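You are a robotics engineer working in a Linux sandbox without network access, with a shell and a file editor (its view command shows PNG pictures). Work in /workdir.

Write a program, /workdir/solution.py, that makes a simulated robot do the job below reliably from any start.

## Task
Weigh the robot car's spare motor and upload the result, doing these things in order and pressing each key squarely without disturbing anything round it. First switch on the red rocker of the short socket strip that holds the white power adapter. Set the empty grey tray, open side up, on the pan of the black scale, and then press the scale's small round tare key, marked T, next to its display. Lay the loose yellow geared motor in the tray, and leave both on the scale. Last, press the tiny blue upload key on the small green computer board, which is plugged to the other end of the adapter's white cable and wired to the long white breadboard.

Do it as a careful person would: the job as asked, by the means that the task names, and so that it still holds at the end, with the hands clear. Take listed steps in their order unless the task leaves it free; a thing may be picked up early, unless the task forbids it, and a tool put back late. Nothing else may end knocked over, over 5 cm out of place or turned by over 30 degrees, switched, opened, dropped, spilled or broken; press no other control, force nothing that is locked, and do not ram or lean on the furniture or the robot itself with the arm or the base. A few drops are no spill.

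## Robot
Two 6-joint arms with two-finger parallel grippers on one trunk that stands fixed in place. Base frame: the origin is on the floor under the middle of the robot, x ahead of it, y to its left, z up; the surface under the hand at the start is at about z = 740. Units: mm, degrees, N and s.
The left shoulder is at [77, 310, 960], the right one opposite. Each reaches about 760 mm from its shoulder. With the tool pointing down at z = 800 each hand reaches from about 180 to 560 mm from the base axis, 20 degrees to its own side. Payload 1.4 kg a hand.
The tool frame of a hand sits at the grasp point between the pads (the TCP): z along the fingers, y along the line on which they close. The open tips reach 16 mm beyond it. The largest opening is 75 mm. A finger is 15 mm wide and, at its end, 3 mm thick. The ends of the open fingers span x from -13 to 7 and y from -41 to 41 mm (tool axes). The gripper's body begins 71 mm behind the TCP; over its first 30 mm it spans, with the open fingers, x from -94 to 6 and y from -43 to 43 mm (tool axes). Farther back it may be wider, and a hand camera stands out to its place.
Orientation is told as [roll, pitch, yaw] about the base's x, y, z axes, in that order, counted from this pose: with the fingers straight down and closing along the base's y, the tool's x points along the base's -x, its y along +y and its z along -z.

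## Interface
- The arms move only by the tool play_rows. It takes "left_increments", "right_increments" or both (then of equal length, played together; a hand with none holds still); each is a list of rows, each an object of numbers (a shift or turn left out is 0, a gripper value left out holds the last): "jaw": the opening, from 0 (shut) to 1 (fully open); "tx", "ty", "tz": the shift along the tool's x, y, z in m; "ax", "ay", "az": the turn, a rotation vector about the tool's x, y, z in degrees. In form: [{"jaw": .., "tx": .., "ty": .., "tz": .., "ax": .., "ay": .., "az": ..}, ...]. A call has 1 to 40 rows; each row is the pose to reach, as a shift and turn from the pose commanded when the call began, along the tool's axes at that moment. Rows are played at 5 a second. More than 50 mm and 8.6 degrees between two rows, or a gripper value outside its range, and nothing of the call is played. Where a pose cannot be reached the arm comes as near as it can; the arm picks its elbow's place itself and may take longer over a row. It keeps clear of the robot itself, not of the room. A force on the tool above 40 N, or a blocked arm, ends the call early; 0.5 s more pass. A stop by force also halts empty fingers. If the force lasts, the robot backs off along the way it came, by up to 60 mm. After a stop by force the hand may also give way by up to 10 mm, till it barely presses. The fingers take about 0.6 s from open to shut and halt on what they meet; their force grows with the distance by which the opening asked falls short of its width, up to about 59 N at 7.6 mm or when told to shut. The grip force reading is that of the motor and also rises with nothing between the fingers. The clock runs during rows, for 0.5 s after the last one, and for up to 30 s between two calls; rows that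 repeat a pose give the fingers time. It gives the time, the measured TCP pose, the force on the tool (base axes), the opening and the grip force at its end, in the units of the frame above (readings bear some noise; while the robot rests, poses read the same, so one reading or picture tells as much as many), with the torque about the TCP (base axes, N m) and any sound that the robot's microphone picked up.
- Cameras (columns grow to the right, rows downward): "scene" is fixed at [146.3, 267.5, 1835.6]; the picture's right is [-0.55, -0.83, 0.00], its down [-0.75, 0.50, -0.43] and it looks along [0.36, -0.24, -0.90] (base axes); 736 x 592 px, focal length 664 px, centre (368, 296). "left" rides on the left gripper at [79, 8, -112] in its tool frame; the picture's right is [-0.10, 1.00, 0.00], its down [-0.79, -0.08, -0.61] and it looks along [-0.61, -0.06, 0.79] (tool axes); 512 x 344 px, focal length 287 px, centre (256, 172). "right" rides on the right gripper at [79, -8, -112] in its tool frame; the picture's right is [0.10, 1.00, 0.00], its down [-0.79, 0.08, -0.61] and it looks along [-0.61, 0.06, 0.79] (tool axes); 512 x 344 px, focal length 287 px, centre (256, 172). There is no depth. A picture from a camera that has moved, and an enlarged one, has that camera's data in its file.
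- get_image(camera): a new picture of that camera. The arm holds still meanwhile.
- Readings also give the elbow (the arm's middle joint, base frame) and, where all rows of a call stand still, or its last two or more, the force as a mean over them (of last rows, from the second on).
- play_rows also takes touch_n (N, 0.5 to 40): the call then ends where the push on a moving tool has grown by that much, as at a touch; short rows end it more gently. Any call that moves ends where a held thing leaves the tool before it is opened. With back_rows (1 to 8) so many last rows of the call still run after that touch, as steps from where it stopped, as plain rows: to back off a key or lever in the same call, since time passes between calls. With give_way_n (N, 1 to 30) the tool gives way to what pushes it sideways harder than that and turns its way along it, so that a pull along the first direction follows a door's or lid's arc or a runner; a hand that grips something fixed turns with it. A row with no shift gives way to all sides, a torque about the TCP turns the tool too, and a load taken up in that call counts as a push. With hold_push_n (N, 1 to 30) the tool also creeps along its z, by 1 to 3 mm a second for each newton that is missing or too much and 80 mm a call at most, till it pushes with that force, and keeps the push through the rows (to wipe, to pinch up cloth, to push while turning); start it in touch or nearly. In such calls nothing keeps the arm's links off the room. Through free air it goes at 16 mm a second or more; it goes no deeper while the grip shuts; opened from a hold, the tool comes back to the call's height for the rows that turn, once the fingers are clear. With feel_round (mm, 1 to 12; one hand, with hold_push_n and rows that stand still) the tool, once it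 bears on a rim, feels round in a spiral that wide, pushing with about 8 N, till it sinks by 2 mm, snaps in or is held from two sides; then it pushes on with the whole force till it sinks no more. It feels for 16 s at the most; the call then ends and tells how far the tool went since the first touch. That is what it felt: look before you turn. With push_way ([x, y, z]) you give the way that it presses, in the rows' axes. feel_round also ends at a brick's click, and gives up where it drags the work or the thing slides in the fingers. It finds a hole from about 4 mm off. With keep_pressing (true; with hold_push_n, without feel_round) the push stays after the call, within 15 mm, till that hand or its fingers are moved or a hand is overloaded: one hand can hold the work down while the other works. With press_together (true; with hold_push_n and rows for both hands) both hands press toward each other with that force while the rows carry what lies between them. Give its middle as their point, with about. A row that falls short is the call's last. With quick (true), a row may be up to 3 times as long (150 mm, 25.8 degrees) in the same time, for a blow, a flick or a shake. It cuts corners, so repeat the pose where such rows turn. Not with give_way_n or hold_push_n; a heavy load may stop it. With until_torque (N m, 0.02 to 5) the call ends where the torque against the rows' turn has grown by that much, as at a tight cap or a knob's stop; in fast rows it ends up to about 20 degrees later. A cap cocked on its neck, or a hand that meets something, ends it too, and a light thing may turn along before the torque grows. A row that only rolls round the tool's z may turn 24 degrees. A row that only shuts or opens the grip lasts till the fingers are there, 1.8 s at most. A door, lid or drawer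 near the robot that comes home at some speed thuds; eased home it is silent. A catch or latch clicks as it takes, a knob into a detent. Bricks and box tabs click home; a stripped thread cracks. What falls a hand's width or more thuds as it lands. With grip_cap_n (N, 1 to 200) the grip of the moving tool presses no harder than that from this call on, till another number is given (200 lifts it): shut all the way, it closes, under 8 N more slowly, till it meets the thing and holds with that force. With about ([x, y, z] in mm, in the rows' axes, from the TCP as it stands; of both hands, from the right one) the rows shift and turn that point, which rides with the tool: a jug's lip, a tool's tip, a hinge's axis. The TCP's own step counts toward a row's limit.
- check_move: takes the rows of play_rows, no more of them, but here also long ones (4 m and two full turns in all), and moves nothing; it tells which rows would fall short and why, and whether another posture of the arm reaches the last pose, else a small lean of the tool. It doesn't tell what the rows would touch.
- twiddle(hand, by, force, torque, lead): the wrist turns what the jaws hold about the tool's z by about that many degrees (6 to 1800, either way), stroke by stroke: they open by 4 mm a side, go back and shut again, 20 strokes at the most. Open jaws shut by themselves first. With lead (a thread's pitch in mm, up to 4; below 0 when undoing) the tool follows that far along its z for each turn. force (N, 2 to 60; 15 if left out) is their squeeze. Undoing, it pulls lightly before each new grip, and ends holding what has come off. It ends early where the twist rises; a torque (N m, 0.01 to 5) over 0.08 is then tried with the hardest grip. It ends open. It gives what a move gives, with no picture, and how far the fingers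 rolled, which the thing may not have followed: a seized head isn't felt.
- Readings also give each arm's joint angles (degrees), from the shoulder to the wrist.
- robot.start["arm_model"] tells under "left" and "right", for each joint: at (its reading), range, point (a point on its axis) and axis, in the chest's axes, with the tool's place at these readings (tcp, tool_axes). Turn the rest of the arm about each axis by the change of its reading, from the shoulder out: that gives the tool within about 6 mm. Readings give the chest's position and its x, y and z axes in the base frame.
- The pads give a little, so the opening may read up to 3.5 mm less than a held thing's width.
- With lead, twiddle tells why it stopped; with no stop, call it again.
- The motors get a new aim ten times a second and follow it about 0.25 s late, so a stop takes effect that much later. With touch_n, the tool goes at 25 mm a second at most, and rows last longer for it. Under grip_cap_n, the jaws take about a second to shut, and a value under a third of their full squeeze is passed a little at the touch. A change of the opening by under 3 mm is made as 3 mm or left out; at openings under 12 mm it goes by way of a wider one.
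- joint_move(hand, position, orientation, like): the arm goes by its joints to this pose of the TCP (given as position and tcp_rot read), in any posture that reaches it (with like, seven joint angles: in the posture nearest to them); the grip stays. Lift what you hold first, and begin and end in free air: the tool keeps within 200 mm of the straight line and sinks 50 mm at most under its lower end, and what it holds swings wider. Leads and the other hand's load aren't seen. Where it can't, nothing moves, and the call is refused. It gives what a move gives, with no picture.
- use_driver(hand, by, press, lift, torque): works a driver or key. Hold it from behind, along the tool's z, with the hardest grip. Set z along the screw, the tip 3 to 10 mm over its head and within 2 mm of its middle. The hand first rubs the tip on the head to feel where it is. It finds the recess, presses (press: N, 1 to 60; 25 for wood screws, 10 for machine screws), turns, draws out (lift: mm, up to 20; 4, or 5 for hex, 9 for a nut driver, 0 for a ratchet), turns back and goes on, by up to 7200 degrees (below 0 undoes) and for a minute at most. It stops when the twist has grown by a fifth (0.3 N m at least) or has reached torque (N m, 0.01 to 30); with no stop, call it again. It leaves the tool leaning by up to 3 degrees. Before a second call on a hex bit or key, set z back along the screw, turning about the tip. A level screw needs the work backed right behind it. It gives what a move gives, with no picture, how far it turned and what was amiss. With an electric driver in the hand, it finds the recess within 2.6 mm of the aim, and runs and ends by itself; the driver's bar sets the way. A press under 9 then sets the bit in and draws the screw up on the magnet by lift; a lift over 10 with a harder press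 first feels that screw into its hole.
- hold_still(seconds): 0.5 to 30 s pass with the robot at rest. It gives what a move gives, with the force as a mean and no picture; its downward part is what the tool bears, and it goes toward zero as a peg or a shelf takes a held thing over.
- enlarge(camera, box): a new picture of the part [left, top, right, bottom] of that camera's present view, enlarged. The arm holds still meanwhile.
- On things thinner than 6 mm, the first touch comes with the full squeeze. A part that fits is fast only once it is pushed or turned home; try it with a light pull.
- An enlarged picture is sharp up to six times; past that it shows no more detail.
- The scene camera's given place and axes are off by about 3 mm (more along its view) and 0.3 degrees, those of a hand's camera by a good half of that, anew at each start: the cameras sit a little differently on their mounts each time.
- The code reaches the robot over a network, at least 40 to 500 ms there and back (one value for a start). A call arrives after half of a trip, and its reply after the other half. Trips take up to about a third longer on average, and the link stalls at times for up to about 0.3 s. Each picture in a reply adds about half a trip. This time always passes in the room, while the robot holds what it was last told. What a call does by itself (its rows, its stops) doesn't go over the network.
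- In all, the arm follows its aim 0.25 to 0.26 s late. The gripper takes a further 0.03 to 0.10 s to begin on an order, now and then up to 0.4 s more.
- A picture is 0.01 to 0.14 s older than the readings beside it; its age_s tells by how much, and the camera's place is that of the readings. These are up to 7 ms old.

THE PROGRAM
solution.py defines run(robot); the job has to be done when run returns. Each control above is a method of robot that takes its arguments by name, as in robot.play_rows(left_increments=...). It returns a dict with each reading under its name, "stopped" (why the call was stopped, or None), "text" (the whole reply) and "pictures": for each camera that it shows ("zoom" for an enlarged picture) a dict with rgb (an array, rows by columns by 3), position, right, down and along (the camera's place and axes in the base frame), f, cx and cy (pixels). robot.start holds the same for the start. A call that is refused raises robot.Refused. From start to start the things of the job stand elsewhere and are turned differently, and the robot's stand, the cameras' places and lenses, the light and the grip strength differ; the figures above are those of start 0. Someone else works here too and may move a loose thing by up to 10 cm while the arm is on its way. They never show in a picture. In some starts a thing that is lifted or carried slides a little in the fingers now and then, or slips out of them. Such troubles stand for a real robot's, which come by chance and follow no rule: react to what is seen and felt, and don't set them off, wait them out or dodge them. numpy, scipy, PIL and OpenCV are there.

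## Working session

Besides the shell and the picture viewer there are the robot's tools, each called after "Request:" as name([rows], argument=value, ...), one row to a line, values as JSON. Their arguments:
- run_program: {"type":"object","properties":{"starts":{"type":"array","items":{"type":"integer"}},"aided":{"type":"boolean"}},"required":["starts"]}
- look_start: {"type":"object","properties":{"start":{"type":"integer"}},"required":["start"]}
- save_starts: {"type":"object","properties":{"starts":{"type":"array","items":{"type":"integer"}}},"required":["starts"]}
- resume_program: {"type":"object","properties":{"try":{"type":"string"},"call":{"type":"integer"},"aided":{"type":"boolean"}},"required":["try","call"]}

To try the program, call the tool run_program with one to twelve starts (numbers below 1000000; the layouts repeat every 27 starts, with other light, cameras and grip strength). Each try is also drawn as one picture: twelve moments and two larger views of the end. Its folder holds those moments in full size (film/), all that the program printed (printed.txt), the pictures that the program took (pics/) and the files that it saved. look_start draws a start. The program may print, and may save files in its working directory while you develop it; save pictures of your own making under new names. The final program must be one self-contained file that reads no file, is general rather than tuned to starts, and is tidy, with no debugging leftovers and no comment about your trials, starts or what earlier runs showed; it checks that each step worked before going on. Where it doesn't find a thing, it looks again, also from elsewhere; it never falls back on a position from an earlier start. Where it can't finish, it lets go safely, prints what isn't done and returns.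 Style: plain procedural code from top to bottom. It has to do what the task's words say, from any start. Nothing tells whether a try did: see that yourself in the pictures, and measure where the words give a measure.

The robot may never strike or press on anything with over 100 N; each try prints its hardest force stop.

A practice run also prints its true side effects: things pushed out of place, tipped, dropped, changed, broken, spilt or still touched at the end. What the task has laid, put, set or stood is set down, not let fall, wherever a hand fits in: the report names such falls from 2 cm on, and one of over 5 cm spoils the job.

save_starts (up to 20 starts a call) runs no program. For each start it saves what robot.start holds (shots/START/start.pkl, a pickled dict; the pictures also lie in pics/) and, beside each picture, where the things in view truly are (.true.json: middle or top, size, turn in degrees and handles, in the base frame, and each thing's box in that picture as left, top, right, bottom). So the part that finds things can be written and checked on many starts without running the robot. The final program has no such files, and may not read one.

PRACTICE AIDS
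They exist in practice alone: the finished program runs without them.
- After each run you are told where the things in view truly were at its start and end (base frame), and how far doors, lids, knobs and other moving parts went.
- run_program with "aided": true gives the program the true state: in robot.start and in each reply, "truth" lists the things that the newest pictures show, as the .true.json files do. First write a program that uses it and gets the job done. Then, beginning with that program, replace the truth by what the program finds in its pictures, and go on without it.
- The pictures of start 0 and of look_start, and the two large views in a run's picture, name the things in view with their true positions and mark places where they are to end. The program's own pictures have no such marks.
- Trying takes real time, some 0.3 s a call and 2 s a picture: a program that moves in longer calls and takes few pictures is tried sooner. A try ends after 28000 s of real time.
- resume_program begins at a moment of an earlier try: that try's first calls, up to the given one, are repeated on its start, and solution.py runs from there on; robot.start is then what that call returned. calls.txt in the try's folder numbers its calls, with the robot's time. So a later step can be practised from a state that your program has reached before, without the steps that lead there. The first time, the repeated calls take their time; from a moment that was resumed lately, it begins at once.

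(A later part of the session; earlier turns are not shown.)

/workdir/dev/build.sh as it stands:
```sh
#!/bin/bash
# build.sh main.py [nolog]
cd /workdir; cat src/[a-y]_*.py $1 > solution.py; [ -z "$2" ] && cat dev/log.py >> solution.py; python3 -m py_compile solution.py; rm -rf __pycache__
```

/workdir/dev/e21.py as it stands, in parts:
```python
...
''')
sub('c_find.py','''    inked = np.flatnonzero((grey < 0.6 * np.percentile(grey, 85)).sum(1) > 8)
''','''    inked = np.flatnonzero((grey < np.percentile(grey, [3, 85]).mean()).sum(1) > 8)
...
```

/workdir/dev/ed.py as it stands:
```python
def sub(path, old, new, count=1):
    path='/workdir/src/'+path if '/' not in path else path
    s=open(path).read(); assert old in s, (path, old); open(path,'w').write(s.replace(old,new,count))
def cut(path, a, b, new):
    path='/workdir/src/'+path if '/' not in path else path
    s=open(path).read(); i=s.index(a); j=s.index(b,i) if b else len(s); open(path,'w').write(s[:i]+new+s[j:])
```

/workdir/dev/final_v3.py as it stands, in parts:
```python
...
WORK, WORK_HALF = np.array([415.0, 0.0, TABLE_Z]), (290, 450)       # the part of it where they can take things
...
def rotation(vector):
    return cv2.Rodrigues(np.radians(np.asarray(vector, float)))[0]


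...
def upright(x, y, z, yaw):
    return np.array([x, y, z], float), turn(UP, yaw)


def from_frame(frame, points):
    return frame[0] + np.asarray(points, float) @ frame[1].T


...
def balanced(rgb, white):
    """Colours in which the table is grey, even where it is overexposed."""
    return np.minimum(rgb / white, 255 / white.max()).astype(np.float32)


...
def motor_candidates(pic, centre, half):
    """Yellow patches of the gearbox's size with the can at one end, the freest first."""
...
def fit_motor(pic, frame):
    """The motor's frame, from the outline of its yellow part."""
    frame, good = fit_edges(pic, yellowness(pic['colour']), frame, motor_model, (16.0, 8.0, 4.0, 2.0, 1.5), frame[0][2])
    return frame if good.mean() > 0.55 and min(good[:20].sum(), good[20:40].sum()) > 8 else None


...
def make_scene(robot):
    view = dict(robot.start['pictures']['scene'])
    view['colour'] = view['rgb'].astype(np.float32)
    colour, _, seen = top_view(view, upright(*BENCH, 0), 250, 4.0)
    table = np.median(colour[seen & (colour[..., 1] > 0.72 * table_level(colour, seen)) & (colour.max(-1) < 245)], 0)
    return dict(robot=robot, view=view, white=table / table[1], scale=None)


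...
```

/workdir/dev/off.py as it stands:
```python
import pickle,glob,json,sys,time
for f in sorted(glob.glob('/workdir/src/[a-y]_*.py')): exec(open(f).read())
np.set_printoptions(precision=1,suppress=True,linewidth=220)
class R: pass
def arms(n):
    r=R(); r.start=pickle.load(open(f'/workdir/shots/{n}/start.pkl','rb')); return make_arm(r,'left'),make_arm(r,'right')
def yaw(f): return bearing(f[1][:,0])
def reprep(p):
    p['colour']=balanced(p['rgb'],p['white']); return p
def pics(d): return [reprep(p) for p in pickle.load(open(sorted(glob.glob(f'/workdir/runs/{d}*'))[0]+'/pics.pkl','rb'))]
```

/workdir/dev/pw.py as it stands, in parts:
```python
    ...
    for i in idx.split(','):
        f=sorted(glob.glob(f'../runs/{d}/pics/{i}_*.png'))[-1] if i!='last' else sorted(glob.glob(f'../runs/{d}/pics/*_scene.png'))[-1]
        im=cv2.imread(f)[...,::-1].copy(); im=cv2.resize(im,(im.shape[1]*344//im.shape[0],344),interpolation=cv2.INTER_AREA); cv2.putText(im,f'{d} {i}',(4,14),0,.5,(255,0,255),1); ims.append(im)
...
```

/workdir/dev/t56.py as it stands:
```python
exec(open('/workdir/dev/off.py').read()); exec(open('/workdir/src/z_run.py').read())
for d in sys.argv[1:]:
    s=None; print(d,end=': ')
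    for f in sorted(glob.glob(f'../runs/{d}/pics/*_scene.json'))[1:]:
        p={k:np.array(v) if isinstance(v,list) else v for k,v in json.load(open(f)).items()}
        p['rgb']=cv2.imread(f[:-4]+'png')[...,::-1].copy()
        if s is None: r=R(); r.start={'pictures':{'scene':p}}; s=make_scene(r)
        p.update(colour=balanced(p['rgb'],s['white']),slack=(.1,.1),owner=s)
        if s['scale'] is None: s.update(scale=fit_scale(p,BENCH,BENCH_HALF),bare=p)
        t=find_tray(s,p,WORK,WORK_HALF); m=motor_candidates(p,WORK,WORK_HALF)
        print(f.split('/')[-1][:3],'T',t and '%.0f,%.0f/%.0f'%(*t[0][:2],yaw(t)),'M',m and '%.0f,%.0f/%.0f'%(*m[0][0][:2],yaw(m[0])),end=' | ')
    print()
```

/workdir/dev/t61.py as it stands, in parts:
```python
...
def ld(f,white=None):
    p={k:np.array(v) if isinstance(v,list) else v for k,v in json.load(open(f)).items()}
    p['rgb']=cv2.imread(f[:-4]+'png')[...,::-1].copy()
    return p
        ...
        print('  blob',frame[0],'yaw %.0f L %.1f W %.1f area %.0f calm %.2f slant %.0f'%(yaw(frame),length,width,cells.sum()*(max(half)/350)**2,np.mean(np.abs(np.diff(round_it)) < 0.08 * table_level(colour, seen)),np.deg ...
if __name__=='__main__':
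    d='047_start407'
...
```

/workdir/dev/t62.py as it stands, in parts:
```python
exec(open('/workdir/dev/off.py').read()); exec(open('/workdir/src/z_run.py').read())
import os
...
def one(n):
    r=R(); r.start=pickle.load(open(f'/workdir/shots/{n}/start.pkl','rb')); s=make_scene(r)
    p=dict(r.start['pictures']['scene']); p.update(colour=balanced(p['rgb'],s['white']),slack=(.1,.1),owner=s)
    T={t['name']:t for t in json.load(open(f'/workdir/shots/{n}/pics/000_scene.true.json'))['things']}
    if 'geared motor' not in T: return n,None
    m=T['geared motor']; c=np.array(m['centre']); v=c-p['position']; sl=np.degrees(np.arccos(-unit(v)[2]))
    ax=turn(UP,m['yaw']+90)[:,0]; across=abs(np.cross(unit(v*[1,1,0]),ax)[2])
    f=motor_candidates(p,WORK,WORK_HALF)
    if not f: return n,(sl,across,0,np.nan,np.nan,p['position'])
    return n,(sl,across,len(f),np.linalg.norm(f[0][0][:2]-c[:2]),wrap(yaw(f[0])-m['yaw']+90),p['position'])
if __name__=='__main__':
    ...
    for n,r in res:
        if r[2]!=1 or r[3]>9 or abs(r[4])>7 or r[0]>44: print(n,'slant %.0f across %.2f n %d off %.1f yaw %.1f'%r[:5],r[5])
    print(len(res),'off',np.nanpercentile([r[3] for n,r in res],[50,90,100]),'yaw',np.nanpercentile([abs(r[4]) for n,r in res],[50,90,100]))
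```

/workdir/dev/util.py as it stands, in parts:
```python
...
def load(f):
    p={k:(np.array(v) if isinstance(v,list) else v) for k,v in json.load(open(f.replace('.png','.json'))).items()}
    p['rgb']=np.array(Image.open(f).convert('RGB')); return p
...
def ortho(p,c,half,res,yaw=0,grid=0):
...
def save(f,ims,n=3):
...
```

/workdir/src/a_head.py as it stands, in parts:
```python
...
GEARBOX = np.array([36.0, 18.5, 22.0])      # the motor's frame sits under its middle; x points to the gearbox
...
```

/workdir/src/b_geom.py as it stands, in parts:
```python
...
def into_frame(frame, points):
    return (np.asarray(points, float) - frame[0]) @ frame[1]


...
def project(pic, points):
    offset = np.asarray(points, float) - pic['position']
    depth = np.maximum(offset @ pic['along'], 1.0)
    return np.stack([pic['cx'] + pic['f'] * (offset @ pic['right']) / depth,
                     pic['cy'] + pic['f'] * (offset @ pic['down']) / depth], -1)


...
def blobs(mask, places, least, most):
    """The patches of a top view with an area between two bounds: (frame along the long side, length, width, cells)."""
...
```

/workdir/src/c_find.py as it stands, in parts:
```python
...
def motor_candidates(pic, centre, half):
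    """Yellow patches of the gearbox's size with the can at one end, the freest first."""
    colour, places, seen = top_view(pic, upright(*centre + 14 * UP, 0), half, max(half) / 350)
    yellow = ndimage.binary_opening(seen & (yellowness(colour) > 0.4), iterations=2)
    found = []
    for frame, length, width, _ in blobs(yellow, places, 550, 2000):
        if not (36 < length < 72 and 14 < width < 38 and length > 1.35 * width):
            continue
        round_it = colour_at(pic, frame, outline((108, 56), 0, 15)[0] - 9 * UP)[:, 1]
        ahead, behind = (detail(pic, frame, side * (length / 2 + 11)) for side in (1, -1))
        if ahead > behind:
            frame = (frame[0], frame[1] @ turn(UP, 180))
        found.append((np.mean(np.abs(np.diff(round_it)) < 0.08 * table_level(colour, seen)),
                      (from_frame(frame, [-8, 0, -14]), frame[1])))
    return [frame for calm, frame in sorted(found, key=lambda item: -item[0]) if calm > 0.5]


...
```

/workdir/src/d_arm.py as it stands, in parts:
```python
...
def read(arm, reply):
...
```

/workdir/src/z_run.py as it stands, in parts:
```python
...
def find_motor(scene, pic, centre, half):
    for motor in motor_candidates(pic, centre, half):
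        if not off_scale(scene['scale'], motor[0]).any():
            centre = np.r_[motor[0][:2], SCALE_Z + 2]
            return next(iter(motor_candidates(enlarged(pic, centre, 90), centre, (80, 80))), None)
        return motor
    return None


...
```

```bash
cd /workdir/dev; python3 - <<'E'
from ed import sub
sub('c_find.py','''    """Yellow patches of the gearbox's size with the can at one end, the freest first."""
''','''    """Yellow patches of the gearbox's size with the can at one end, the freest first.

    A slanting view smears a patch by the motor's height.
    """
''')
sub('c_find.py','''blobs(yellow, places, 550, 2000):
        if not (36 < length < 72 and 14 < width < 38 and length > 1.35 * width):
''','''blobs(yellow, places, 550, 2500):
        eye = into_frame(frame, pic['position'])
        along, across = GEARBOX[2] * np.abs(eye[:2]) / eye[2]
        if not (36 < length < 64 + along and 14 < width < 30 + across and length > 1.35 * (width - across / 2)):
''')
E
sed -i "s/m\['yaw'\]+90),p/m['yaw']-90),p/; s/r\[3\]>9 or abs(r\[4\])>7 or r\[0\]>44/r[3]>14 or abs(r[4])>9 or r[0]>37/" t62.py; python3 t62.py
```

```text
not in truth []
slant pct [ 3.6 16.2 21.9 26.8 30.6 49.8]
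16 slant 20 across 0.97 n 0 off nan yaw nan [ 558.9    6.3 1891. ]
17 slant 14 across 0.83 n 1 off 4.2 yaw 11.0 [ 516.1  -70.8 1877.7]
26 slant 12 across 0.02 n 0 off nan yaw nan [ 388.7   79.3 1876.2]
35 slant 23 across 1.00 n 1 off 10.8 yaw -168.0 [  93.5   72.3 1801.2]
38 slant 26 across 0.30 n 1 off 15.0 yaw -4.4 [ 376.6  294.4 1837.7]
136 slant 17 across 0.51 n 0 off nan yaw nan [ 234.1  136.3 1846.5]
407 slant 50 across 0.87 n 1 off 5.0 yaw 0.6 [ 943.5  549.2 1596.6]
502 slant 22 across 0.98 n 0 off nan yaw nan [ 444.4  176.4 1891.7]
504 slant 14 across 0.66 n 1 off 19.7 yaw -179.4 [ 196.8   31.5 1881.4]
612 slant 31 across 0.94 n 1 off 14.4 yaw -0.7 [ 734.   285.7 1829.6]
614 slant 12 across 0.47 n 0 off nan yaw nan [ 372.5  214.4 2240.6]
638 slant 14 across 0.91 n 0 off nan yaw nan [ 475.4  -51.3 1882.1]
665 slant 15 across 0.87 n 0 off nan yaw nan [ 512.1  -47.5 1881.2]
220 off [ 5.4  9.6 19.7] yaw [  1.5   4.5 179.4]
```

```bash
cd /workdir/dev; cat > t63.py <<'E'
exec(open('/workdir/dev/off.py').read()); exec(open('/workdir/src/z_run.py').read())
from util import save
import os
ims=[]
for n in sys.argv[1:]:
    p=pickle.load(open(f'/workdir/shots/{n}/start.pkl','rb'))['pictures']['scene']
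    T={t['name']:t for t in json.load(open(f'/workdir/shots/{n}/pics/000_scene.true.json'))['things']}
    u=project(p,T['geared motor']['centre']).astype(int)
    im=np.pad(p['rgb'],((60,60),(60,60),(0,0)))[u[1]:u[1]+120,u[0]:u[0]+120]
    im=cv2.resize(im,None,fx=2.5,fy=2.5,interpolation=cv2.INTER_CUBIC); cv2.putText(im,n,(4,14),0,.5,(255,0,255),1); ims.append(im)
save('a.png',ims,5)
cams=[(int(n),pickle.load(open(f'/workdir/shots/{n}/start.pkl','rb'))['pictures']['scene']) for n in os.listdir('/workdir/shots')]
for n,p in sorted(cams,key=lambda c:-c[1]['along'][2])[:6]: print(n,p['position'],p['along']*100,p['f'])
for n,p in sorted(cams,key=lambda c:c[1]['f']/np.linalg.norm(c[1]['position']-[500,0,740]))[:4]: print(n,p['position'],p['along']*100,p['f'])
E
python3 t63.py 16 17 26 35 136 502 504 614 638 665
```

```text
407 [ 943.5  549.2 1596.6] [-43.2 -54.  -72.3] 791.6
630 [ 293.8  411.3 1815.9] [ 22.7 -44.1 -86.8] 726.0
106 [ 302.8  349.3 1825.5] [ 25.7 -42.4 -86.9] 724.3
626 [ 451.9  442.2 1805.7] [  2.1 -48.2 -87.6] 772.1
25 [ 163.1  194.  1823.6] [ 40.5 -25.7 -87.7] 750.6
30 [ 226.5  357.4 1802.1] [ 31.1 -35.7 -88.1] 718.8
673 [ 578.9  -85.9 1893.7] [ -6.6   8.6 -99.4] 451.4
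665 [ 512.1  -47.5 1881.2] [ -4.1   8.1 -99.6] 466.5
17 [ 516.1  -70.8 1877.7] [ -4.6  10.4 -99.4] 470.1
152 [ 508.2 -101.4 1873.5] [ -4.7  13.4 -99. ] 477.4
```

View /workdir/dev/a.png

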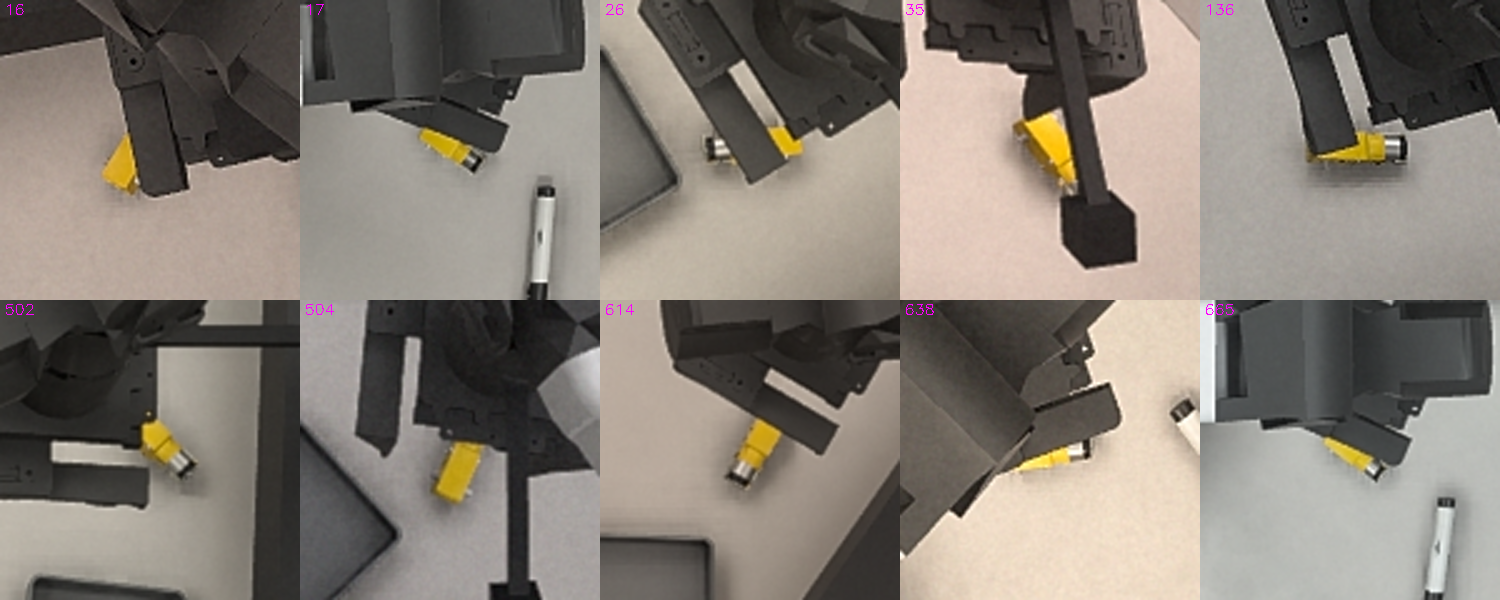

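```bash
cd /workdir/dev; cat > t64.py <<'E'
exec(open('/workdir/dev/off.py').read()); exec(open('/workdir/src/z_run.py').read())
from t61 import ld
old={}; exec(open('/workdir/dev/final_v3.py').read(),old)
F=upright(489,-168,740,180)
def moved(p,frame_from,frame_to):
    fix=frame_to[1]@frame_from[1].T
    q=dict(p,position=from_frame(frame_to,into_frame(frame_from,p['position'])))
    q.update({k:fix@p[k] for k in('right','down','along')}); return q
rng=np.random.default_rng(0)
for i in '147,150,154,157,160,172,175,207'.split(','):
    p=ld(f'../runs/047_start411/pics/{i}_zoom.json'); w=np.median(p['rgb'][:60,:100].reshape(-1,3),0); p.update(colour=balanced(p['rgb'],w/w[1]),slack=(25,6),opening=40)
    f=fit_motor(dict(p,slack=(100,1.5)),upright(491.5,-171.5,718,180) if i!='207' else upright(491.4,-176.6,730,180))
    if f is None: print(i,'no reference'); continue
    p=moved(p,f,F); out=[]
    for refit in (old['refit_motor'],refit_motor):
        rng=np.random.default_rng(0); errs=[]
        for k in range(12):
            G=(F[0]+rng.normal(0,[6,6,7]),rotation(rng.normal(0,[1.5,1.5,2]))@F[1]); q=moved(p,F,G)
            g=refit(q,F); errs.append(np.nan if g is None else np.linalg.norm(g[0]-G[0]))
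        out.append(np.array(errs))
    print(i,f[0],'\n   old',out[0],'\n   new',out[1])
E
python3 t64.py
```

```text
147 no reference
150 [ 493.3 -171.   721.2] 
   old [nan 3.9 3.3 nan 3.1 0.2 nan 2.2 nan nan nan nan] 
   new [1.9 3.9 3.3 1.2 3.1 0.2 2.2 2.2 2.  2.8 0.1 2.4]
154 [ 495.1 -172.7  723. ] 
   old [nan 5.7 4.7 5.  4.2 1.1 nan 3.2 nan nan nan nan] 
   new [3.7 5.7 4.7 5.  4.2 1.1 5.8 3.2 2.8 6.  0.1 2.1]
157 [ 492.5 -171.6  721.1] 
   old [nan 4.4 4.  1.7 3.7 0.7 nan 2.1 nan nan nan nan] 
   new [2.4 4.4 4.  1.7 3.7 0.7 2.7 2.1 2.3 3.3 0.4 1.9]
160 [ 493.1 -171.5  716.9] 
   old [nan 3.6 3.9 4.2 3.3 2.  nan 2.8 0.6 nan nan 2.4] 
   new [3.8 3.6 3.9 4.2 3.3 2.  5.1 2.8 0.6 5.5 0.6 2.4]
172 [ 493.7 -170.2  723. ] 
   old [nan 3.3 2.7 nan 2.6 0.1 nan 2.2 nan nan nan nan] 
   new [1.6 3.3 2.7 1.1 2.6 0.1 2.  2.2 1.6 2.4 0.1 2.2]
175 [ 493.3 -170.9  719.8] 
   old [nan 3.8 3.5 nan 3.2 0.4 nan 2.6 nan nan nan nan] 
   new [2.  3.8 3.5 1.6 3.2 0.4 2.5 2.6 1.7 3.1 0.2 2.1]
207 [ 491.5 -176.6  729.9] 
   old [0.6 0.3 0.5 1.4 0.3 0.1 2.1 1.5 0.5 1.7 0.7 1. ] 
   new [0.6 0.3 0.5 1.4 0.3 0.1 2.1 1.5 0.5 1.7 0.7 1. ]
```

```bash
cd /workdir/dev; cat > t65.py <<'E'
exec(open('/workdir/dev/off.py').read()); exec(open('/workdir/src/z_run.py').read())
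from t61 import ld
from multiprocessing import Pool
old={}; exec(open('/workdir/dev/final_v3.py').read(),old)
def scene(d):
    out=[]; fs=sorted(glob.glob(d+'/pics/*_scene.json'))
    if len(fs)<3: return 0,out
    r=R(); r.start={'pictures':{'scene':ld(fs[0])}}; s=make_scene(r)
    for f in fs[1:]:
        p=ld(f); p.update(colour=balanced(p['rgb'],s['white']),slack=(.1,.1),owner=s)
        a,b=old['motor_candidates'](p,WORK,WORK_HALF),motor_candidates(p,WORK,WORK_HALF)
        if len(a)!=len(b) or len(b)!=1: out.append((f[8:],[x[0] for x in a],[x[0] for x in b]))
    return len(fs)-1,out
def hand(f):
    out=[]; n=0
    for i,p in enumerate(pickle.load(open(f,'rb'))):
        if 'frame' in p and p['frame'][0][2]==740 and p.get('opening',0)>36 and 'white' in p and 'slack' in p:
            p=reprep(p); n+=1
            a,b=old['motor_candidates'](p,p['frame'][0],(70,70)),motor_candidates(p,p['frame'][0],(70,70))
            if len(a)!=len(b): out.append((f[8:],i,len(a),len(b)))
    return n,out
if __name__=='__main__':
    with Pool(2) as P:
        for fn,items in ((scene,sorted(glob.glob('../runs/03[0-9]_*')+glob.glob('../runs/04*'))),(hand,sorted(glob.glob('../runs/*/pics.pkl')))):
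            res=P.map(fn,items); print(sum(n for n,_ in res),'pictures')
            for _,o in res:
                for x in o: print(*x)
E
python3 t65.py
```

```text
516 pictures
047_start407/pics/002_scene.json [] [array([ 299.7, -212.3,  740. ])]
047_start407/pics/040_scene.json [] [array([ 299.7, -212.3,  740. ])]
047_start407/pics/076_scene.json [] [array([ 299.4, -212.4,  740. ])]
047_start407/pics/129_scene.json [] [array([ 299.7, -212.3,  740. ])]
047_start407/pics/160_scene.json [] [array([ 299.7, -212.3,  740. ])]
047_start407/pics/216_scene.json [] [array([518.5, -78.1, 740. ])]
047_start407/pics/276_scene.json [] [array([518.5, -78.1, 740. ])]
155 pictures
```

```bash
cd /workdir; dev/build.sh src/z_run.py nolog; awk 'length>120' solution.py; cp solution.py dev/final_v4.py; diff dev/final_v3.py solution.py
```

```text
429c429,432
<     """Yellow patches of the gearbox's size with the can at one end, the freest first."""
---
>     """Yellow patches of the gearbox's size with the can at one end, the freest first.
> 
>     A slanting view smears a patch by the motor's height.
>     """
433,434c436,439
<     for frame, length, width, _ in blobs(yellow, places, 550, 2000):
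<         if not (36 < length < 72 and 14 < width < 38 and length > 1.35 * width):
---
>     for frame, length, width, _ in blobs(yellow, places, 550, 2500):
>         eye = into_frame(frame, pic['position'])
>         along, across = GEARBOX[2] * np.abs(eye[:2]) / eye[2]
>         if not (36 < length < 64 + along and 14 < width < 30 + across and length > 1.35 * (width - across / 2)):
```

Request:
run_program(starts=[812,813,814,815,816,817,818,819,820,821,822,823])

```text
start 812: the program ran to its end; ended at 250 s after 187 calls; force stops 0; side effects: none; picture: runs/055_start812/film.png
truly, at the start (base frame, mm): short socket rail switch middle [619.0, 235.0, 784.0], turned to -12.0 degrees (shut -12.0, open 12.0); grey recycling tray middle [336.0, 25.0, 751.0], turned 74.0 degrees; kitchen scale pan top [540.0, -52.0, 758.0], turned 0.0 degrees; kitchen scale tare button middle [595.0, -156.0, 759.0], slid to -0.0 (shut 0.0, open 2.0); geared motor middle [295.0, -215.0, 751.0], turned -160.0 degrees; grey recycling tray floor top [336.0, 25.0, 742.0], turned 74.0 degrees; marker pen middle [430.0, -340.0, 749.0], turned -70.0 degrees; kitchen scale middle [540.0, -70.0, 749.0], turned 0.0 degrees
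truly, at the end (base frame, mm): short socket rail switch middle [621.0, 235.0, 784.0], turned to 12.0 degrees (shut -12.0, open 12.0); grey recycling tray middle [542.0, -55.0, 769.0], turned 0.0 degrees; kitchen scale pan top [540.0, -52.0, 758.0], turned 0.0 degrees; kitchen scale tare button middle [595.0, -156.0, 759.0], slid to -0.0 (shut 0.0, open 2.0); geared motor middle [519.0, -61.0, 773.0], turned -134.0 degrees; grey recycling tray floor top [542.0, -55.0, 760.0], turned 0.0 degrees; pliers middle [427.0, -520.0, 748.0], turned -98.0 degrees; marker pen middle [430.0, -340.0, 749.0], turned -70.0 degrees; insulating tape middle [490.0, -690.0, 749.0], turned -90.0 degrees; empty tape core middle [435.0, -755.0, 749.0], turned -90.0 degrees
truly, parts that move: short socket rail switch turns from -12 (shut) to 12 (open) degrees: -12 at the start, -12 to 12 on the way, 12 at the end; kitchen scale tare button slides from 0 (shut) to 2 (open) mm: -0 at the start, -0 to 2 on the way, -0 at the end; upload button slides from 0 (shut) to 1 (open) mm: -0 at the start, -0 to 1 on the way, -0 at the end
The motor is weighed and the result uploaded.

start 813: the program ran to its end; ended at 235 s after 179 calls; force stops 0; side effects: none; picture: runs/055_start813/film.png
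truly, at the start (base frame, mm): short socket rail switch middle [619.0, 285.0, 784.0], turned to -12.0 degrees (shut -12.0, open 12.0); grey recycling tray middle [364.0, -58.0, 751.0], turned 110.0 degrees; kitchen scale pan top [540.0, -2.0, 758.0], turned 0.0 degrees; kitchen scale tare button middle [595.0, -106.0, 759.0], slid to -0.0 (shut 0.0, open 2.0); geared motor middle [260.0, -75.0, 751.0], turned -8.0 degrees; grey recycling tray floor top [364.0, -58.0, 742.0], turned 110.0 degrees; marker pen middle [430.0, -290.0, 749.0], turned -70.0 degrees; kitchen scale middle [540.0, -20.0, 749.0], turned 0.0 degrees
truly, at the end (base frame, mm): short socket rail switch middle [621.0, 285.0, 784.0], turned to 12.0 degrees (shut -12.0, open 12.0); grey recycling tray middle [540.0, -2.0, 769.0], turned -180.0 degrees; kitchen scale pan top [540.0, -2.0, 758.0], turned 0.0 degrees; kitchen scale tare button middle [595.0, -106.0, 759.0], slid to -0.0 (shut 0.0, open 2.0); geared motor middle [545.0, 7.0, 773.0], turned -61.0 degrees; grey recycling tray floor top [540.0, -2.0, 760.0], turned -180.0 degrees; pliers middle [427.0, -470.0, 748.0], turned -98.0 degrees; marker pen middle [430.0, -290.0, 749.0], turned -70.0 degrees; insulating tape middle [490.0, -640.0, 749.0], turned -90.0 degrees; empty tape core middle [435.0, -705.0, 749.0], turned -90.0 degrees
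truly, parts that move: short socket rail switch turns from -12 (shut) to 12 (open) degrees: -12 at the start, -12 to 12 on the way, 12 at the end; kitchen scale tare button slides from 0 (shut) to 2 (open) mm: -0 at the start, -0 to 2 on the way, -0 at the end; upload button slides from 0 (shut) to 1 (open) mm: -0 at the start, -0 to 1 on the way, -0 at the end
The motor is weighed and the result uploaded.

start 814: the program ran to its end; ended at 272 s after 208 calls; force stops 0; side effects: none; picture: runs/055_start814/film.png
truly, at the start (base frame, mm): short socket rail switch middle [619.0, 235.0, 784.0], turned to -12.0 degrees (shut -12.0, open 12.0); grey recycling tray middle [351.0, -79.0, 751.0], turned 12.0 degrees; kitchen scale pan top [540.0, -52.0, 758.0], turned 0.0 degrees; kitchen scale tare button middle [595.0, -156.0, 759.0], slid to -0.0 (shut 0.0, open 2.0); geared motor middle [404.0, -240.0, 751.0], turned 82.0 degrees; grey recycling tray floor top [351.0, -79.0, 742.0], turned 12.0 degrees; marker pen middle [430.0, -340.0, 749.0], turned -70.0 degrees; kitchen scale middle [540.0, -70.0, 749.0], turned 0.0 degrees
truly, at the end (base frame, mm): short socket rail switch middle [621.0, 235.0, 784.0], turned to 12.0 degrees (shut -12.0, open 12.0); grey recycling tray middle [544.0, -53.0, 769.0], turned -1.0 degrees; kitchen scale pan top [540.0, -52.0, 758.0], turned 0.0 degrees; kitchen scale tare button middle [595.0, -156.0, 759.0], slid to -0.0 (shut 0.0, open 2.0); geared motor middle [519.0, -55.0, 773.0], turned 104.0 degrees; grey recycling tray floor top [544.0, -53.0, 760.0], turned -1.0 degrees; pliers middle [427.0, -520.0, 748.0], turned -98.0 degrees; marker pen middle [430.0, -340.0, 749.0], turned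 -70.0 degrees; insulating tape middle [490.0, -690.0, 749.0], turned -90.0 degrees; empty tape core middle [435.0, -755.0, 749.0], turned -90.0 degrees
truly, parts that move: short socket rail switch turns from -12 (shut) to 12 (open) degrees: -12 at the start, -12 to 12 on the way, 12 at the end; kitchen scale tare button slides from 0 (shut) to 2 (open) mm: -0 at the start, -0 to 2 on the way, -0 at the end; upload button slides from 0 (shut) to 1 (open) mm: -0 at the start, -0 to 1 on the way, -0 at the end
Trouble: the right hand camera does not find a thing where it was seen
The motor is weighed and the result uploaded.

start 815: the program ran to its end; ended at 236 s after 192 calls; force stops 0; side effects: none; picture: runs/055_start815/film.png
truly, at the start (base frame, mm): short socket rail switch middle [619.0, 235.0, 784.0], turned to -12.0 degrees (shut -12.0, open 12.0); grey recycling tray middle [333.0, 56.0, 751.0], turned -60.0 degrees; kitchen scale pan top [540.0, -52.0, 758.0], turned 0.0 degrees; kitchen scale tare button middle [595.0, -156.0, 759.0], slid to -0.0 (shut 0.0, open 2.0); geared motor middle [403.0, -157.0, 751.0], turned 141.0 degrees; grey recycling tray floor top [333.0, 56.0, 742.0], turned -60.0 degrees; kitchen scale middle [540.0, -70.0, 749.0], turned 0.0 degrees; marker pen middle [430.0, -340.0, 749.0], turned -70.0 degrees; pen pot middle [570.0, 140.0, 789.0], turned -90.0 degrees
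truly, at the end (base frame, mm): short socket rail switch middle [621.0, 235.0, 784.0], turned to 12.0 degrees (shut -12.0, open 12.0); grey recycling tray middle [543.0, -50.0, 769.0], turned 0.0 degrees; kitchen scale pan top [540.0, -52.0, 758.0], turned 0.0 degrees; kitchen scale tare button middle [595.0, -156.0, 759.0], slid to -0.0 (shut 0.0, open 2.0); geared motor middle [543.0, -52.0, 773.0], turned 134.0 degrees; grey recycling tray floor top [543.0, -50.0, 760.0], turned 0.0 degrees; pliers middle [427.0, -520.0, 748.0], turned -98.0 degrees; marker pen middle [430.0, -340.0, 749.0], turned -70.0 degrees; insulating tape middle [490.0, -690.0, 749.0], turned -90.0 degrees; empty tape core middle [435.0, -755.0, 749.0], turned -90.0 degrees
truly, parts that move: short socket rail switch turns from -12 (shut) to 12 (open) degrees: -12 at the start, -12 to 12 on the way, 12 at the end; kitchen scale tare button slides from 0 (shut) to 2 (open) mm: -0 at the start, -0 to 2 on the way, -0 at the end; tester plunger slides from 0 (shut) to 8 (open) mm: -0 at the start, -0 to -0 on the way, -0 at the end; upload button slides from 0 (shut) to 1 (open) mm: -0 at the start, -0 to 1 on the way, -0 at the end
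The motor is weighed and the result uploaded.

start 816: the program ran to its end; ended at 270 s after 199 calls; force stops 0; side effects: none; picture: runs/055_start816/film.png
truly, at the start (base frame, mm): short socket rail switch middle [619.0, 285.0, 784.0], turned to -12.0 degrees (shut -12.0, open 12.0); grey recycling tray middle [256.0, 76.0, 751.0], turned 78.0 degrees; kitchen scale pan top [540.0, -2.0, 758.0], turned 0.0 degrees; kitchen scale tare button middle [595.0, -106.0, 759.0], slid to -0.0 (shut 0.0, open 2.0); geared motor middle [492.0, -166.0, 751.0], turned 87.0 degrees; grey recycling tray floor top [256.0, 76.0, 742.0], turned 78.0 degrees; marker pen middle [430.0, -290.0, 749.0], turned -70.0 degrees; kitchen scale middle [540.0, -20.0, 749.0], turned 0.0 degrees
truly, at the end (base frame, mm): short socket rail switch middle [621.0, 285.0, 784.0], turned to 12.0 degrees (shut -12.0, open 12.0); grey recycling tray middle [558.0, 3.0, 769.0], turned 21.0 degrees; kitchen scale pan top [540.0, -2.0, 758.0], turned 0.0 degrees; kitchen scale tare button middle [595.0, -106.0, 759.0], slid to -0.0 (shut 0.0, open 2.0); geared motor middle [532.0, -8.0, 773.0], turned 121.0 degrees; grey recycling tray floor top [558.0, 3.0, 760.0], turned 21.0 degrees; pliers middle [427.0, -470.0, 748.0], turned -98.0 degrees; marker pen middle [430.0, -290.0, 749.0], turned -70.0 degrees; insulating tape middle [490.0, -640.0, 749.0], turned -90.0 degrees; empty tape core middle [435.0, -705.0, 749.0], turned -90.0 degrees
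truly, parts that move: short socket rail switch turns from -12 (shut) to 12 (open) degrees: -12 at the start, -12 to 12 on the way, 12 at the end; kitchen scale tare button slides from 0 (shut) to 2 (open) mm: -0 at the start, -0 to 2 on the way, -0 at the end; upload button slides from 0 (shut) to 1 (open) mm: -0 at the start, -0 to 1 on the way, -0 at the end
The motor is weighed and the result uploaded.

start 817: the program ran to its end; ended at 247 s after 184 calls; force stops 0; side effects: none; picture: runs/055_start817/film.png
truly, at the start (base frame, mm): short socket rail switch middle [619.0, 285.0, 784.0], turned to -12.0 degrees (shut -12.0, open 12.0); grey recycling tray middle [258.0, 74.0, 751.0], turned -5.0 degrees; kitchen scale pan top [540.0, -2.0, 758.0], turned 0.0 degrees; kitchen scale tare button middle [595.0, -106.0, 759.0], slid to -0.0 (shut 0.0, open 2.0); geared motor middle [394.0, -121.0, 751.0], turned -158.0 degrees; grey recycling tray floor top [258.0, 74.0, 742.0], turned -5.0 degrees; marker pen middle [430.0, -290.0, 749.0], turned -70.0 degrees; kitchen scale middle [540.0, -20.0, 749.0], turned 0.0 degrees
truly, at the end (base frame, mm): short socket rail switch middle [621.0, 285.0, 784.0], turned to 12.0 degrees (shut -12.0, open 12.0); grey recycling tray middle [548.0, -2.0, 769.0], turned -161.0 degrees; kitchen scale pan top [540.0, -2.0, 758.0], turned 0.0 degrees; kitchen scale tare button middle [595.0, -106.0, 759.0], slid to -0.0 (shut 0.0, open 2.0); geared motor middle [544.0, -5.0, 773.0], turned 134.0 degrees; grey recycling tray floor top [548.0, -2.0, 760.0], turned -161.0 degrees; pliers middle [427.0, -470.0, 748.0], turned -98.0 degrees; marker pen middle [430.0, -290.0, 749.0], turned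 -70.0 degrees; insulating tape middle [490.0, -640.0, 749.0], turned -90.0 degrees; empty tape core middle [435.0, -705.0, 749.0], turned -90.0 degrees
truly, parts that move: short socket rail switch turns from -12 (shut) to 12 (open) degrees: -12 at the start, -12 to 12 on the way, 12 at the end; kitchen scale tare button slides from 0 (shut) to 2 (open) mm: -0 at the start, -0 to 2 on the way, -0 at the end; tester plunger slides from 0 (shut) to 8 (open) mm: -0 at the start, -0 to -0 on the way, -0 at the end; upload button slides from 0 (shut) to 1 (open) mm: -0 at the start, -0 to 1 on the way, -0 at the end
The motor is weighed and the result uploaded.

start 818: the program ran to its end; ended at 326 s after 210 calls; force stops 0; side effects: none; picture: runs/055_start818/film.png
truly, at the start (base frame, mm): short socket rail switch middle [619.0, 235.0, 784.0], turned to -12.0 degrees (shut -12.0, open 12.0); grey recycling tray middle [331.0, 38.0, 751.0], turned 31.0 degrees; kitchen scale pan top [540.0, -52.0, 758.0], turned 0.0 degrees; kitchen scale tare button middle [595.0, -156.0, 759.0], slid to -0.0 (shut 0.0, open 2.0); geared motor middle [311.0, -321.0, 751.0], turned -57.0 degrees; grey recycling tray floor top [331.0, 38.0, 742.0], turned 31.0 degrees; marker pen middle [430.0, -340.0, 749.0], turned -70.0 degrees; kitchen scale middle [540.0, -70.0, 749.0], turned 0.0 degrees
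truly, at the end (base frame, mm): short socket rail switch middle [621.0, 235.0, 784.0], turned to 12.0 degrees (shut -12.0, open 12.0); grey recycling tray middle [538.0, -54.0, 769.0], turned 1.0 degrees; kitchen scale pan top [540.0, -52.0, 758.0], turned 0.0 degrees; kitchen scale tare button middle [595.0, -156.0, 759.0], slid to -0.0 (shut 0.0, open 2.0); geared motor middle [513.0, -40.0, 773.0], turned 17.0 degrees; grey recycling tray floor top [538.0, -54.0, 760.0], turned 1.0 degrees; pliers middle [427.0, -520.0, 748.0], turned -98.0 degrees; marker pen middle [430.0, -340.0, 749.0], turned -70.0 degrees; insulating tape middle [490.0, -690.0, 749.0], turned -90.0 degrees; empty tape core middle [435.0, -755.0, 749.0], turned -90.0 degrees
truly, parts that move: short socket rail switch turns from -12 (shut) to 12 (open) degrees: -12 at the start, -12 to 12 on the way, 12 at the end; kitchen scale tare button slides from 0 (shut) to 2 (open) mm: -0 at the start, -0 to 2 on the way, -0 at the end; upload button slides from 0 (shut) to 1 (open) mm: -0 at the start, -0 to 1 on the way, -0 at the end
Trouble: the right hand camera does not find a thing where it was seen
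The motor is weighed and the result uploaded.

start 819: the program ran to its end; ended at 241 s after 196 calls; force stops 0; side effects: none; picture: runs/055_start819/film.png
truly, at the start (base frame, mm): short socket rail switch middle [619.0, 235.0, 784.0], turned to -12.0 degrees (shut -12.0, open 12.0); grey recycling tray middle [313.0, 39.0, 751.0], turned 142.0 degrees; kitchen scale pan top [540.0, -52.0, 758.0], turned 0.0 degrees; kitchen scale tare button middle [595.0, -156.0, 759.0], slid to -0.0 (shut 0.0, open 2.0); geared motor middle [310.0, -224.0, 751.0], turned -113.0 degrees; grey recycling tray floor top [313.0, 39.0, 742.0], turned 142.0 degrees; kitchen scale middle [540.0, -70.0, 749.0], turned 0.0 degrees; marker pen middle [430.0, -340.0, 749.0], turned -70.0 degrees; pen pot middle [570.0, 140.0, 789.0], turned -90.0 degrees
truly, at the end (base frame, mm): short socket rail switch middle [621.0, 235.0, 784.0], turned to 12.0 degrees (shut -12.0, open 12.0); grey recycling tray middle [543.0, -54.0, 769.0], turned -170.0 degrees; kitchen scale pan top [540.0, -52.0, 758.0], turned 0.0 degrees; kitchen scale tare button middle [595.0, -156.0, 759.0], slid to -0.0 (shut 0.0, open 2.0); geared motor middle [546.0, -59.0, 773.0], turned -90.0 degrees; grey recycling tray floor top [543.0, -54.0, 760.0], turned -170.0 degrees; pliers middle [427.0, -520.0, 748.0], turned -98.0 degrees; marker pen middle [430.0, -340.0, 749.0], turned -70.0 degrees; insulating tape middle [490.0, -690.0, 749.0], turned -90.0 degrees; empty tape core middle [435.0, -755.0, 749.0], turned -90.0 degrees
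truly, parts that move: short socket rail switch turns from -12 (shut) to 12 (open) degrees: -12 at the start, -12 to 12 on the way, 12 at the end; kitchen scale tare button slides from 0 (shut) to 2 (open) mm: -0 at the start, -0 to 2 on the way, -0 at the end; upload button slides from 0 (shut) to 1 (open) mm: -0 at the start, -0 to 1 on the way, -0 at the end
The motor is weighed and the result uploaded.

start 820: the program ran to its end; ended at 249 s after 178 calls; force stops 0; side effects: none; picture: runs/055_start820/film.png
truly, at the start (base frame, mm): short socket rail switch middle [619.0, 235.0, 784.0], turned to -12.0 degrees (shut -12.0, open 12.0); grey recycling tray middle [319.0, -38.0, 751.0], turned -166.0 degrees; kitchen scale pan top [540.0, -52.0, 758.0], turned 0.0 degrees; kitchen scale tare button middle [595.0, -156.0, 759.0], slid to -0.0 (shut 0.0, open 2.0); geared motor middle [267.0, -223.0, 751.0], turned 9.0 degrees; grey recycling tray floor top [319.0, -38.0, 742.0], turned -166.0 degrees; marker pen middle [430.0, -340.0, 749.0], turned -70.0 degrees; kitchen scale middle [540.0, -70.0, 749.0], turned 0.0 degrees
truly, at the end (base frame, mm): short socket rail switch middle [621.0, 235.0, 784.0], turned to 12.0 degrees (shut -12.0, open 12.0); grey recycling tray middle [543.0, -58.0, 769.0], turned 180.0 degrees; kitchen scale pan top [540.0, -52.0, 758.0], turned 0.0 degrees; kitchen scale tare button middle [595.0, -156.0, 759.0], slid to -0.0 (shut 0.0, open 2.0); geared motor middle [516.0, -56.0, 773.0], turned 45.0 degrees; grey recycling tray floor top [543.0, -58.0, 760.0], turned 180.0 degrees; pliers middle [427.0, -520.0, 748.0], turned -98.0 degrees; marker pen middle [430.0, -340.0, 749.0],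 turned -70.0 degrees; insulating tape middle [490.0, -690.0, 749.0], turned -90.0 degrees; empty tape core middle [435.0, -755.0, 749.0], turned -90.0 degrees
truly, parts that move: short socket rail switch turns from -12 (shut) to 12 (open) degrees: -12 at the start, -12 to 12 on the way, 12 at the end; kitchen scale tare button slides from 0 (shut) to 2 (open) mm: -0 at the start, -0 to 2 on the way, -0 at the end; upload button slides from 0 (shut) to 1 (open) mm: -0 at the start, -0 to 1 on the way, -0 at the end
The motor is weighed and the result uploaded.

start 821: the program ran to its end; ended at 370 s after 208 calls; force stops 0; side effects: none; picture: runs/055_start821/film.png
truly, at the start (base frame, mm): short socket rail switch middle [619.0, 235.0, 784.0], turned to -12.0 degrees (shut -12.0, open 12.0); grey recycling tray middle [364.0, -99.0, 751.0], turned 80.0 degrees; kitchen scale pan top [540.0, -52.0, 758.0], turned 0.0 degrees; kitchen scale tare button middle [595.0, -156.0, 759.0], slid to -0.0 (shut 0.0, open 2.0); geared motor middle [501.0, -227.0, 751.0], turned -149.0 degrees; grey recycling tray floor top [364.0, -99.0, 742.0], turned 80.0 degrees; marker pen middle [430.0, -340.0, 749.0], turned -70.0 degrees; kitchen scale middle [540.0, -70.0, 749.0], turned 0.0 degrees
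truly, at the end (base frame, mm): short socket rail switch middle [621.0, 235.0, 784.0], turned to 12.0 degrees (shut -12.0, open 12.0); grey recycling tray middle [546.0, -60.0, 769.0], turned 180.0 degrees; kitchen scale pan top [540.0, -52.0, 758.0], turned 0.0 degrees; kitchen scale tare button middle [595.0, -156.0, 759.0], slid to -0.0 (shut 0.0, open 2.0); geared motor middle [555.0, -59.0, 773.0], turned -90.0 degrees; grey recycling tray floor top [546.0, -60.0, 760.0], turned 180.0 degrees; pliers middle [427.0, -520.0, 748.0], turned -98.0 degrees; marker pen middle [430.0, -340.0, 749.0], turned -70.0 degrees; insulating tape middle [490.0, -690.0, 749.0], turned -90.0 degrees; empty tape core middle [435.0, -755.0, 749.0], turned -90.0 degrees
truly, parts that move: short socket rail switch turns from -12 (shut) to 12 (open) degrees: -12 at the start, -12 to 12 on the way, 12 at the end; kitchen scale tare button slides from 0 (shut) to 2 (open) mm: -0 at the start, -0 to 2 on the way, -0 at the end; upload button slides from 0 (shut) to 1 (open) mm: -0 at the start, -0 to 1 on the way, -0 at the end
Trouble: the right hand camera does not find a thing where it was seen
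The motor is weighed and the result uploaded.

start 822: the program ran to its end; ended at 234 s after 195 calls; force stops 0; side effects: none; picture: runs/055_start822/film.png
truly, at the start (base frame, mm): short socket rail switch middle [619.0, 235.0, 784.0], turned to -12.0 degrees (shut -12.0, open 12.0); grey recycling tray middle [322.0, -134.0, 751.0], turned 63.0 degrees; kitchen scale pan top [540.0, -52.0, 758.0], turned 0.0 degrees; kitchen scale tare button middle [595.0, -156.0, 759.0], slid to -0.0 (shut 0.0, open 2.0); geared motor middle [451.0, -222.0, 751.0], turned -129.0 degrees; grey recycling tray floor top [322.0, -134.0, 742.0], turned 63.0 degrees; marker pen middle [430.0, -340.0, 749.0], turned -70.0 degrees; kitchen scale middle [540.0, -70.0, 749.0], turned 0.0 degrees
truly, at the end (base frame, mm): short socket rail switch middle [621.0, 235.0, 784.0], turned to 12.0 degrees (shut -12.0, open 12.0); grey recycling tray middle [548.0, -62.0, 769.0], turned 180.0 degrees; kitchen scale pan top [540.0, -52.0, 758.0], turned 0.0 degrees; kitchen scale tare button middle [595.0, -156.0, 759.0], slid to -0.0 (shut 0.0, open 2.0); geared motor middle [526.0, -58.0, 773.0], turned -166.0 degrees; grey recycling tray floor top [548.0, -62.0, 760.0], turned 180.0 degrees; pliers middle [427.0, -520.0, 748.0], turned -98.0 degrees; marker pen middle [430.0, -340.0, 749.0], turned -70.0 degrees; insulating tape middle [490.0, -690.0, 749.0], turned -90.0 degrees; empty tape core middle [435.0, -755.0, 749.0], turned -90.0 degrees
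truly, parts that move: short socket rail switch turns from -12 (shut) to 12 (open) degrees: -12 at the start, -12 to 12 on the way, 12 at the end; kitchen scale tare button slides from 0 (shut) to 2 (open) mm: -0 at the start, -0 to 2 on the way, -0 at the end; upload button slides from 0 (shut) to 1 (open) mm: -0 at the start, -0 to 1 on the way, -0 at the end
The motor is weighed and the result uploaded.

start 823: the program ran to its end; ended at 286 s after 182 calls; force stops 0; side effects: none; picture: runs/055_start823/film.png
truly, at the start (base frame, mm): short socket rail switch middle [619.0, 285.0, 784.0], turned to -12.0 degrees (shut -12.0, open 12.0); grey recycling tray middle [262.0, -48.0, 751.0], turned 88.0 degrees; kitchen scale pan top [540.0, -2.0, 758.0], turned 0.0 degrees; kitchen scale tare button middle [595.0, -106.0, 759.0], slid to -0.0 (shut 0.0, open 2.0); geared motor middle [410.0, -155.0, 751.0], turned 58.0 degrees; grey recycling tray floor top [262.0, -48.0, 742.0], turned 88.0 degrees; marker pen middle [430.0, -290.0, 749.0], turned -70.0 degrees; kitchen scale middle [540.0, -20.0, 749.0], turned 0.0 degrees; pliers middle [427.0, -470.0, 748.0], turned -98.0 degrees
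truly, at the end (base frame, mm): short socket rail switch middle [621.0, 285.0, 784.0], turned to 12.0 degrees (shut -12.0, open 12.0); grey recycling tray middle [552.0, -4.0, 769.0], turned 10.0 degrees; kitchen scale pan top [540.0, -2.0, 758.0], turned 0.0 degrees; kitchen scale tare button middle [595.0, -106.0, 759.0], slid to -0.0 (shut 0.0, open 2.0); geared motor middle [548.0, -8.0, 773.0], turned 105.0 degrees; grey recycling tray floor top [552.0, -4.0, 760.0], turned 10.0 degrees; pliers middle [427.0, -470.0, 748.0], turned -98.0 degrees; marker pen middle [430.0, -290.0, 749.0], turned -70.0 degrees; insulating tape middle [490.0, -640.0, 749.0], turned -90.0 degrees; empty tape core middle [435.0, -705.0, 749.0], turned -90.0 degrees
truly, parts that move: short socket rail switch turns from -12 (shut) to 12 (open) degrees: -12 at the start, -12 to 12 on the way, 12 at the end; kitchen scale tare button slides from 0 (shut) to 2 (open) mm: -0 at the start, -0 to 2 on the way, -0 at the end; upload button slides from 0 (shut) to 1 (open) mm: -0 at the start, -0 to 1 on the way, -0 at the end
The motor is weighed and the result uploaded.
```

```bash
cd /workdir/dev; python3 t56.py 055_start814 055_start818 055_start821; cat > t66.py <<'E'
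exec(open('/workdir/dev/off.py').read())
from util import save,ortho,load
ims=[]
for d in sorted(glob.glob(f'../runs/{sys.argv[1]}_*')):
    p=load(sorted(glob.glob(d+'/pics/*_scene.png'))[-1])
    im=ortho(p,[560,-30,760],340,1.8,-90); cv2.putText(im,d.split('/')[-1],(4,14),0,.5,(255,0,255),1); ims.append(im)
save('a.png',ims,4)
E
python3 t66.py 055
```

```text
055_start814: 002 T 358,-72/12 M 410,-235/171 | 044 T 358,-72/12 M 410,-235/171 | 104 T 548,-50/0 M 411,-235/171 | 139 T 548,-48/0 M 410,-235/172 | 154 T 548,-50/0 M 462,-196/-172 | 203 T 550,-45/0 M 523,-61/-167 | 240 T 550,-45/0 M 523,-61/-167 | 
055_start818: 002 T 322,35/32 M 305,-323/32 | 046 T 322,35/32 M 306,-323/34 | 114 T 535,-55/0 M 306,-323/34 | 146 T 535,-55/0 M 306,-323/34 | 161 T 535,-55/0 M 287,-410/56 | 212 T 535,-55/0 M 505,-42/106 | 244 T 535,-55/0 M 505,-42/107 | 
055_start821: 002 T 370,-95/80 M 509,-225/-59 | 048 T 370,-95/80 M 509,-225/-59 | 112 T 548,-52/0 M 510,-225/-59 | 148 T 548,-52/0 M 509,-225/-59 | 163 T 548,-52/0 M 460,-234/-52 | 207 T 552,-58/0 M 555,-64/0 | 245 T 552,-58/0 M 555,-64/0 | 
```

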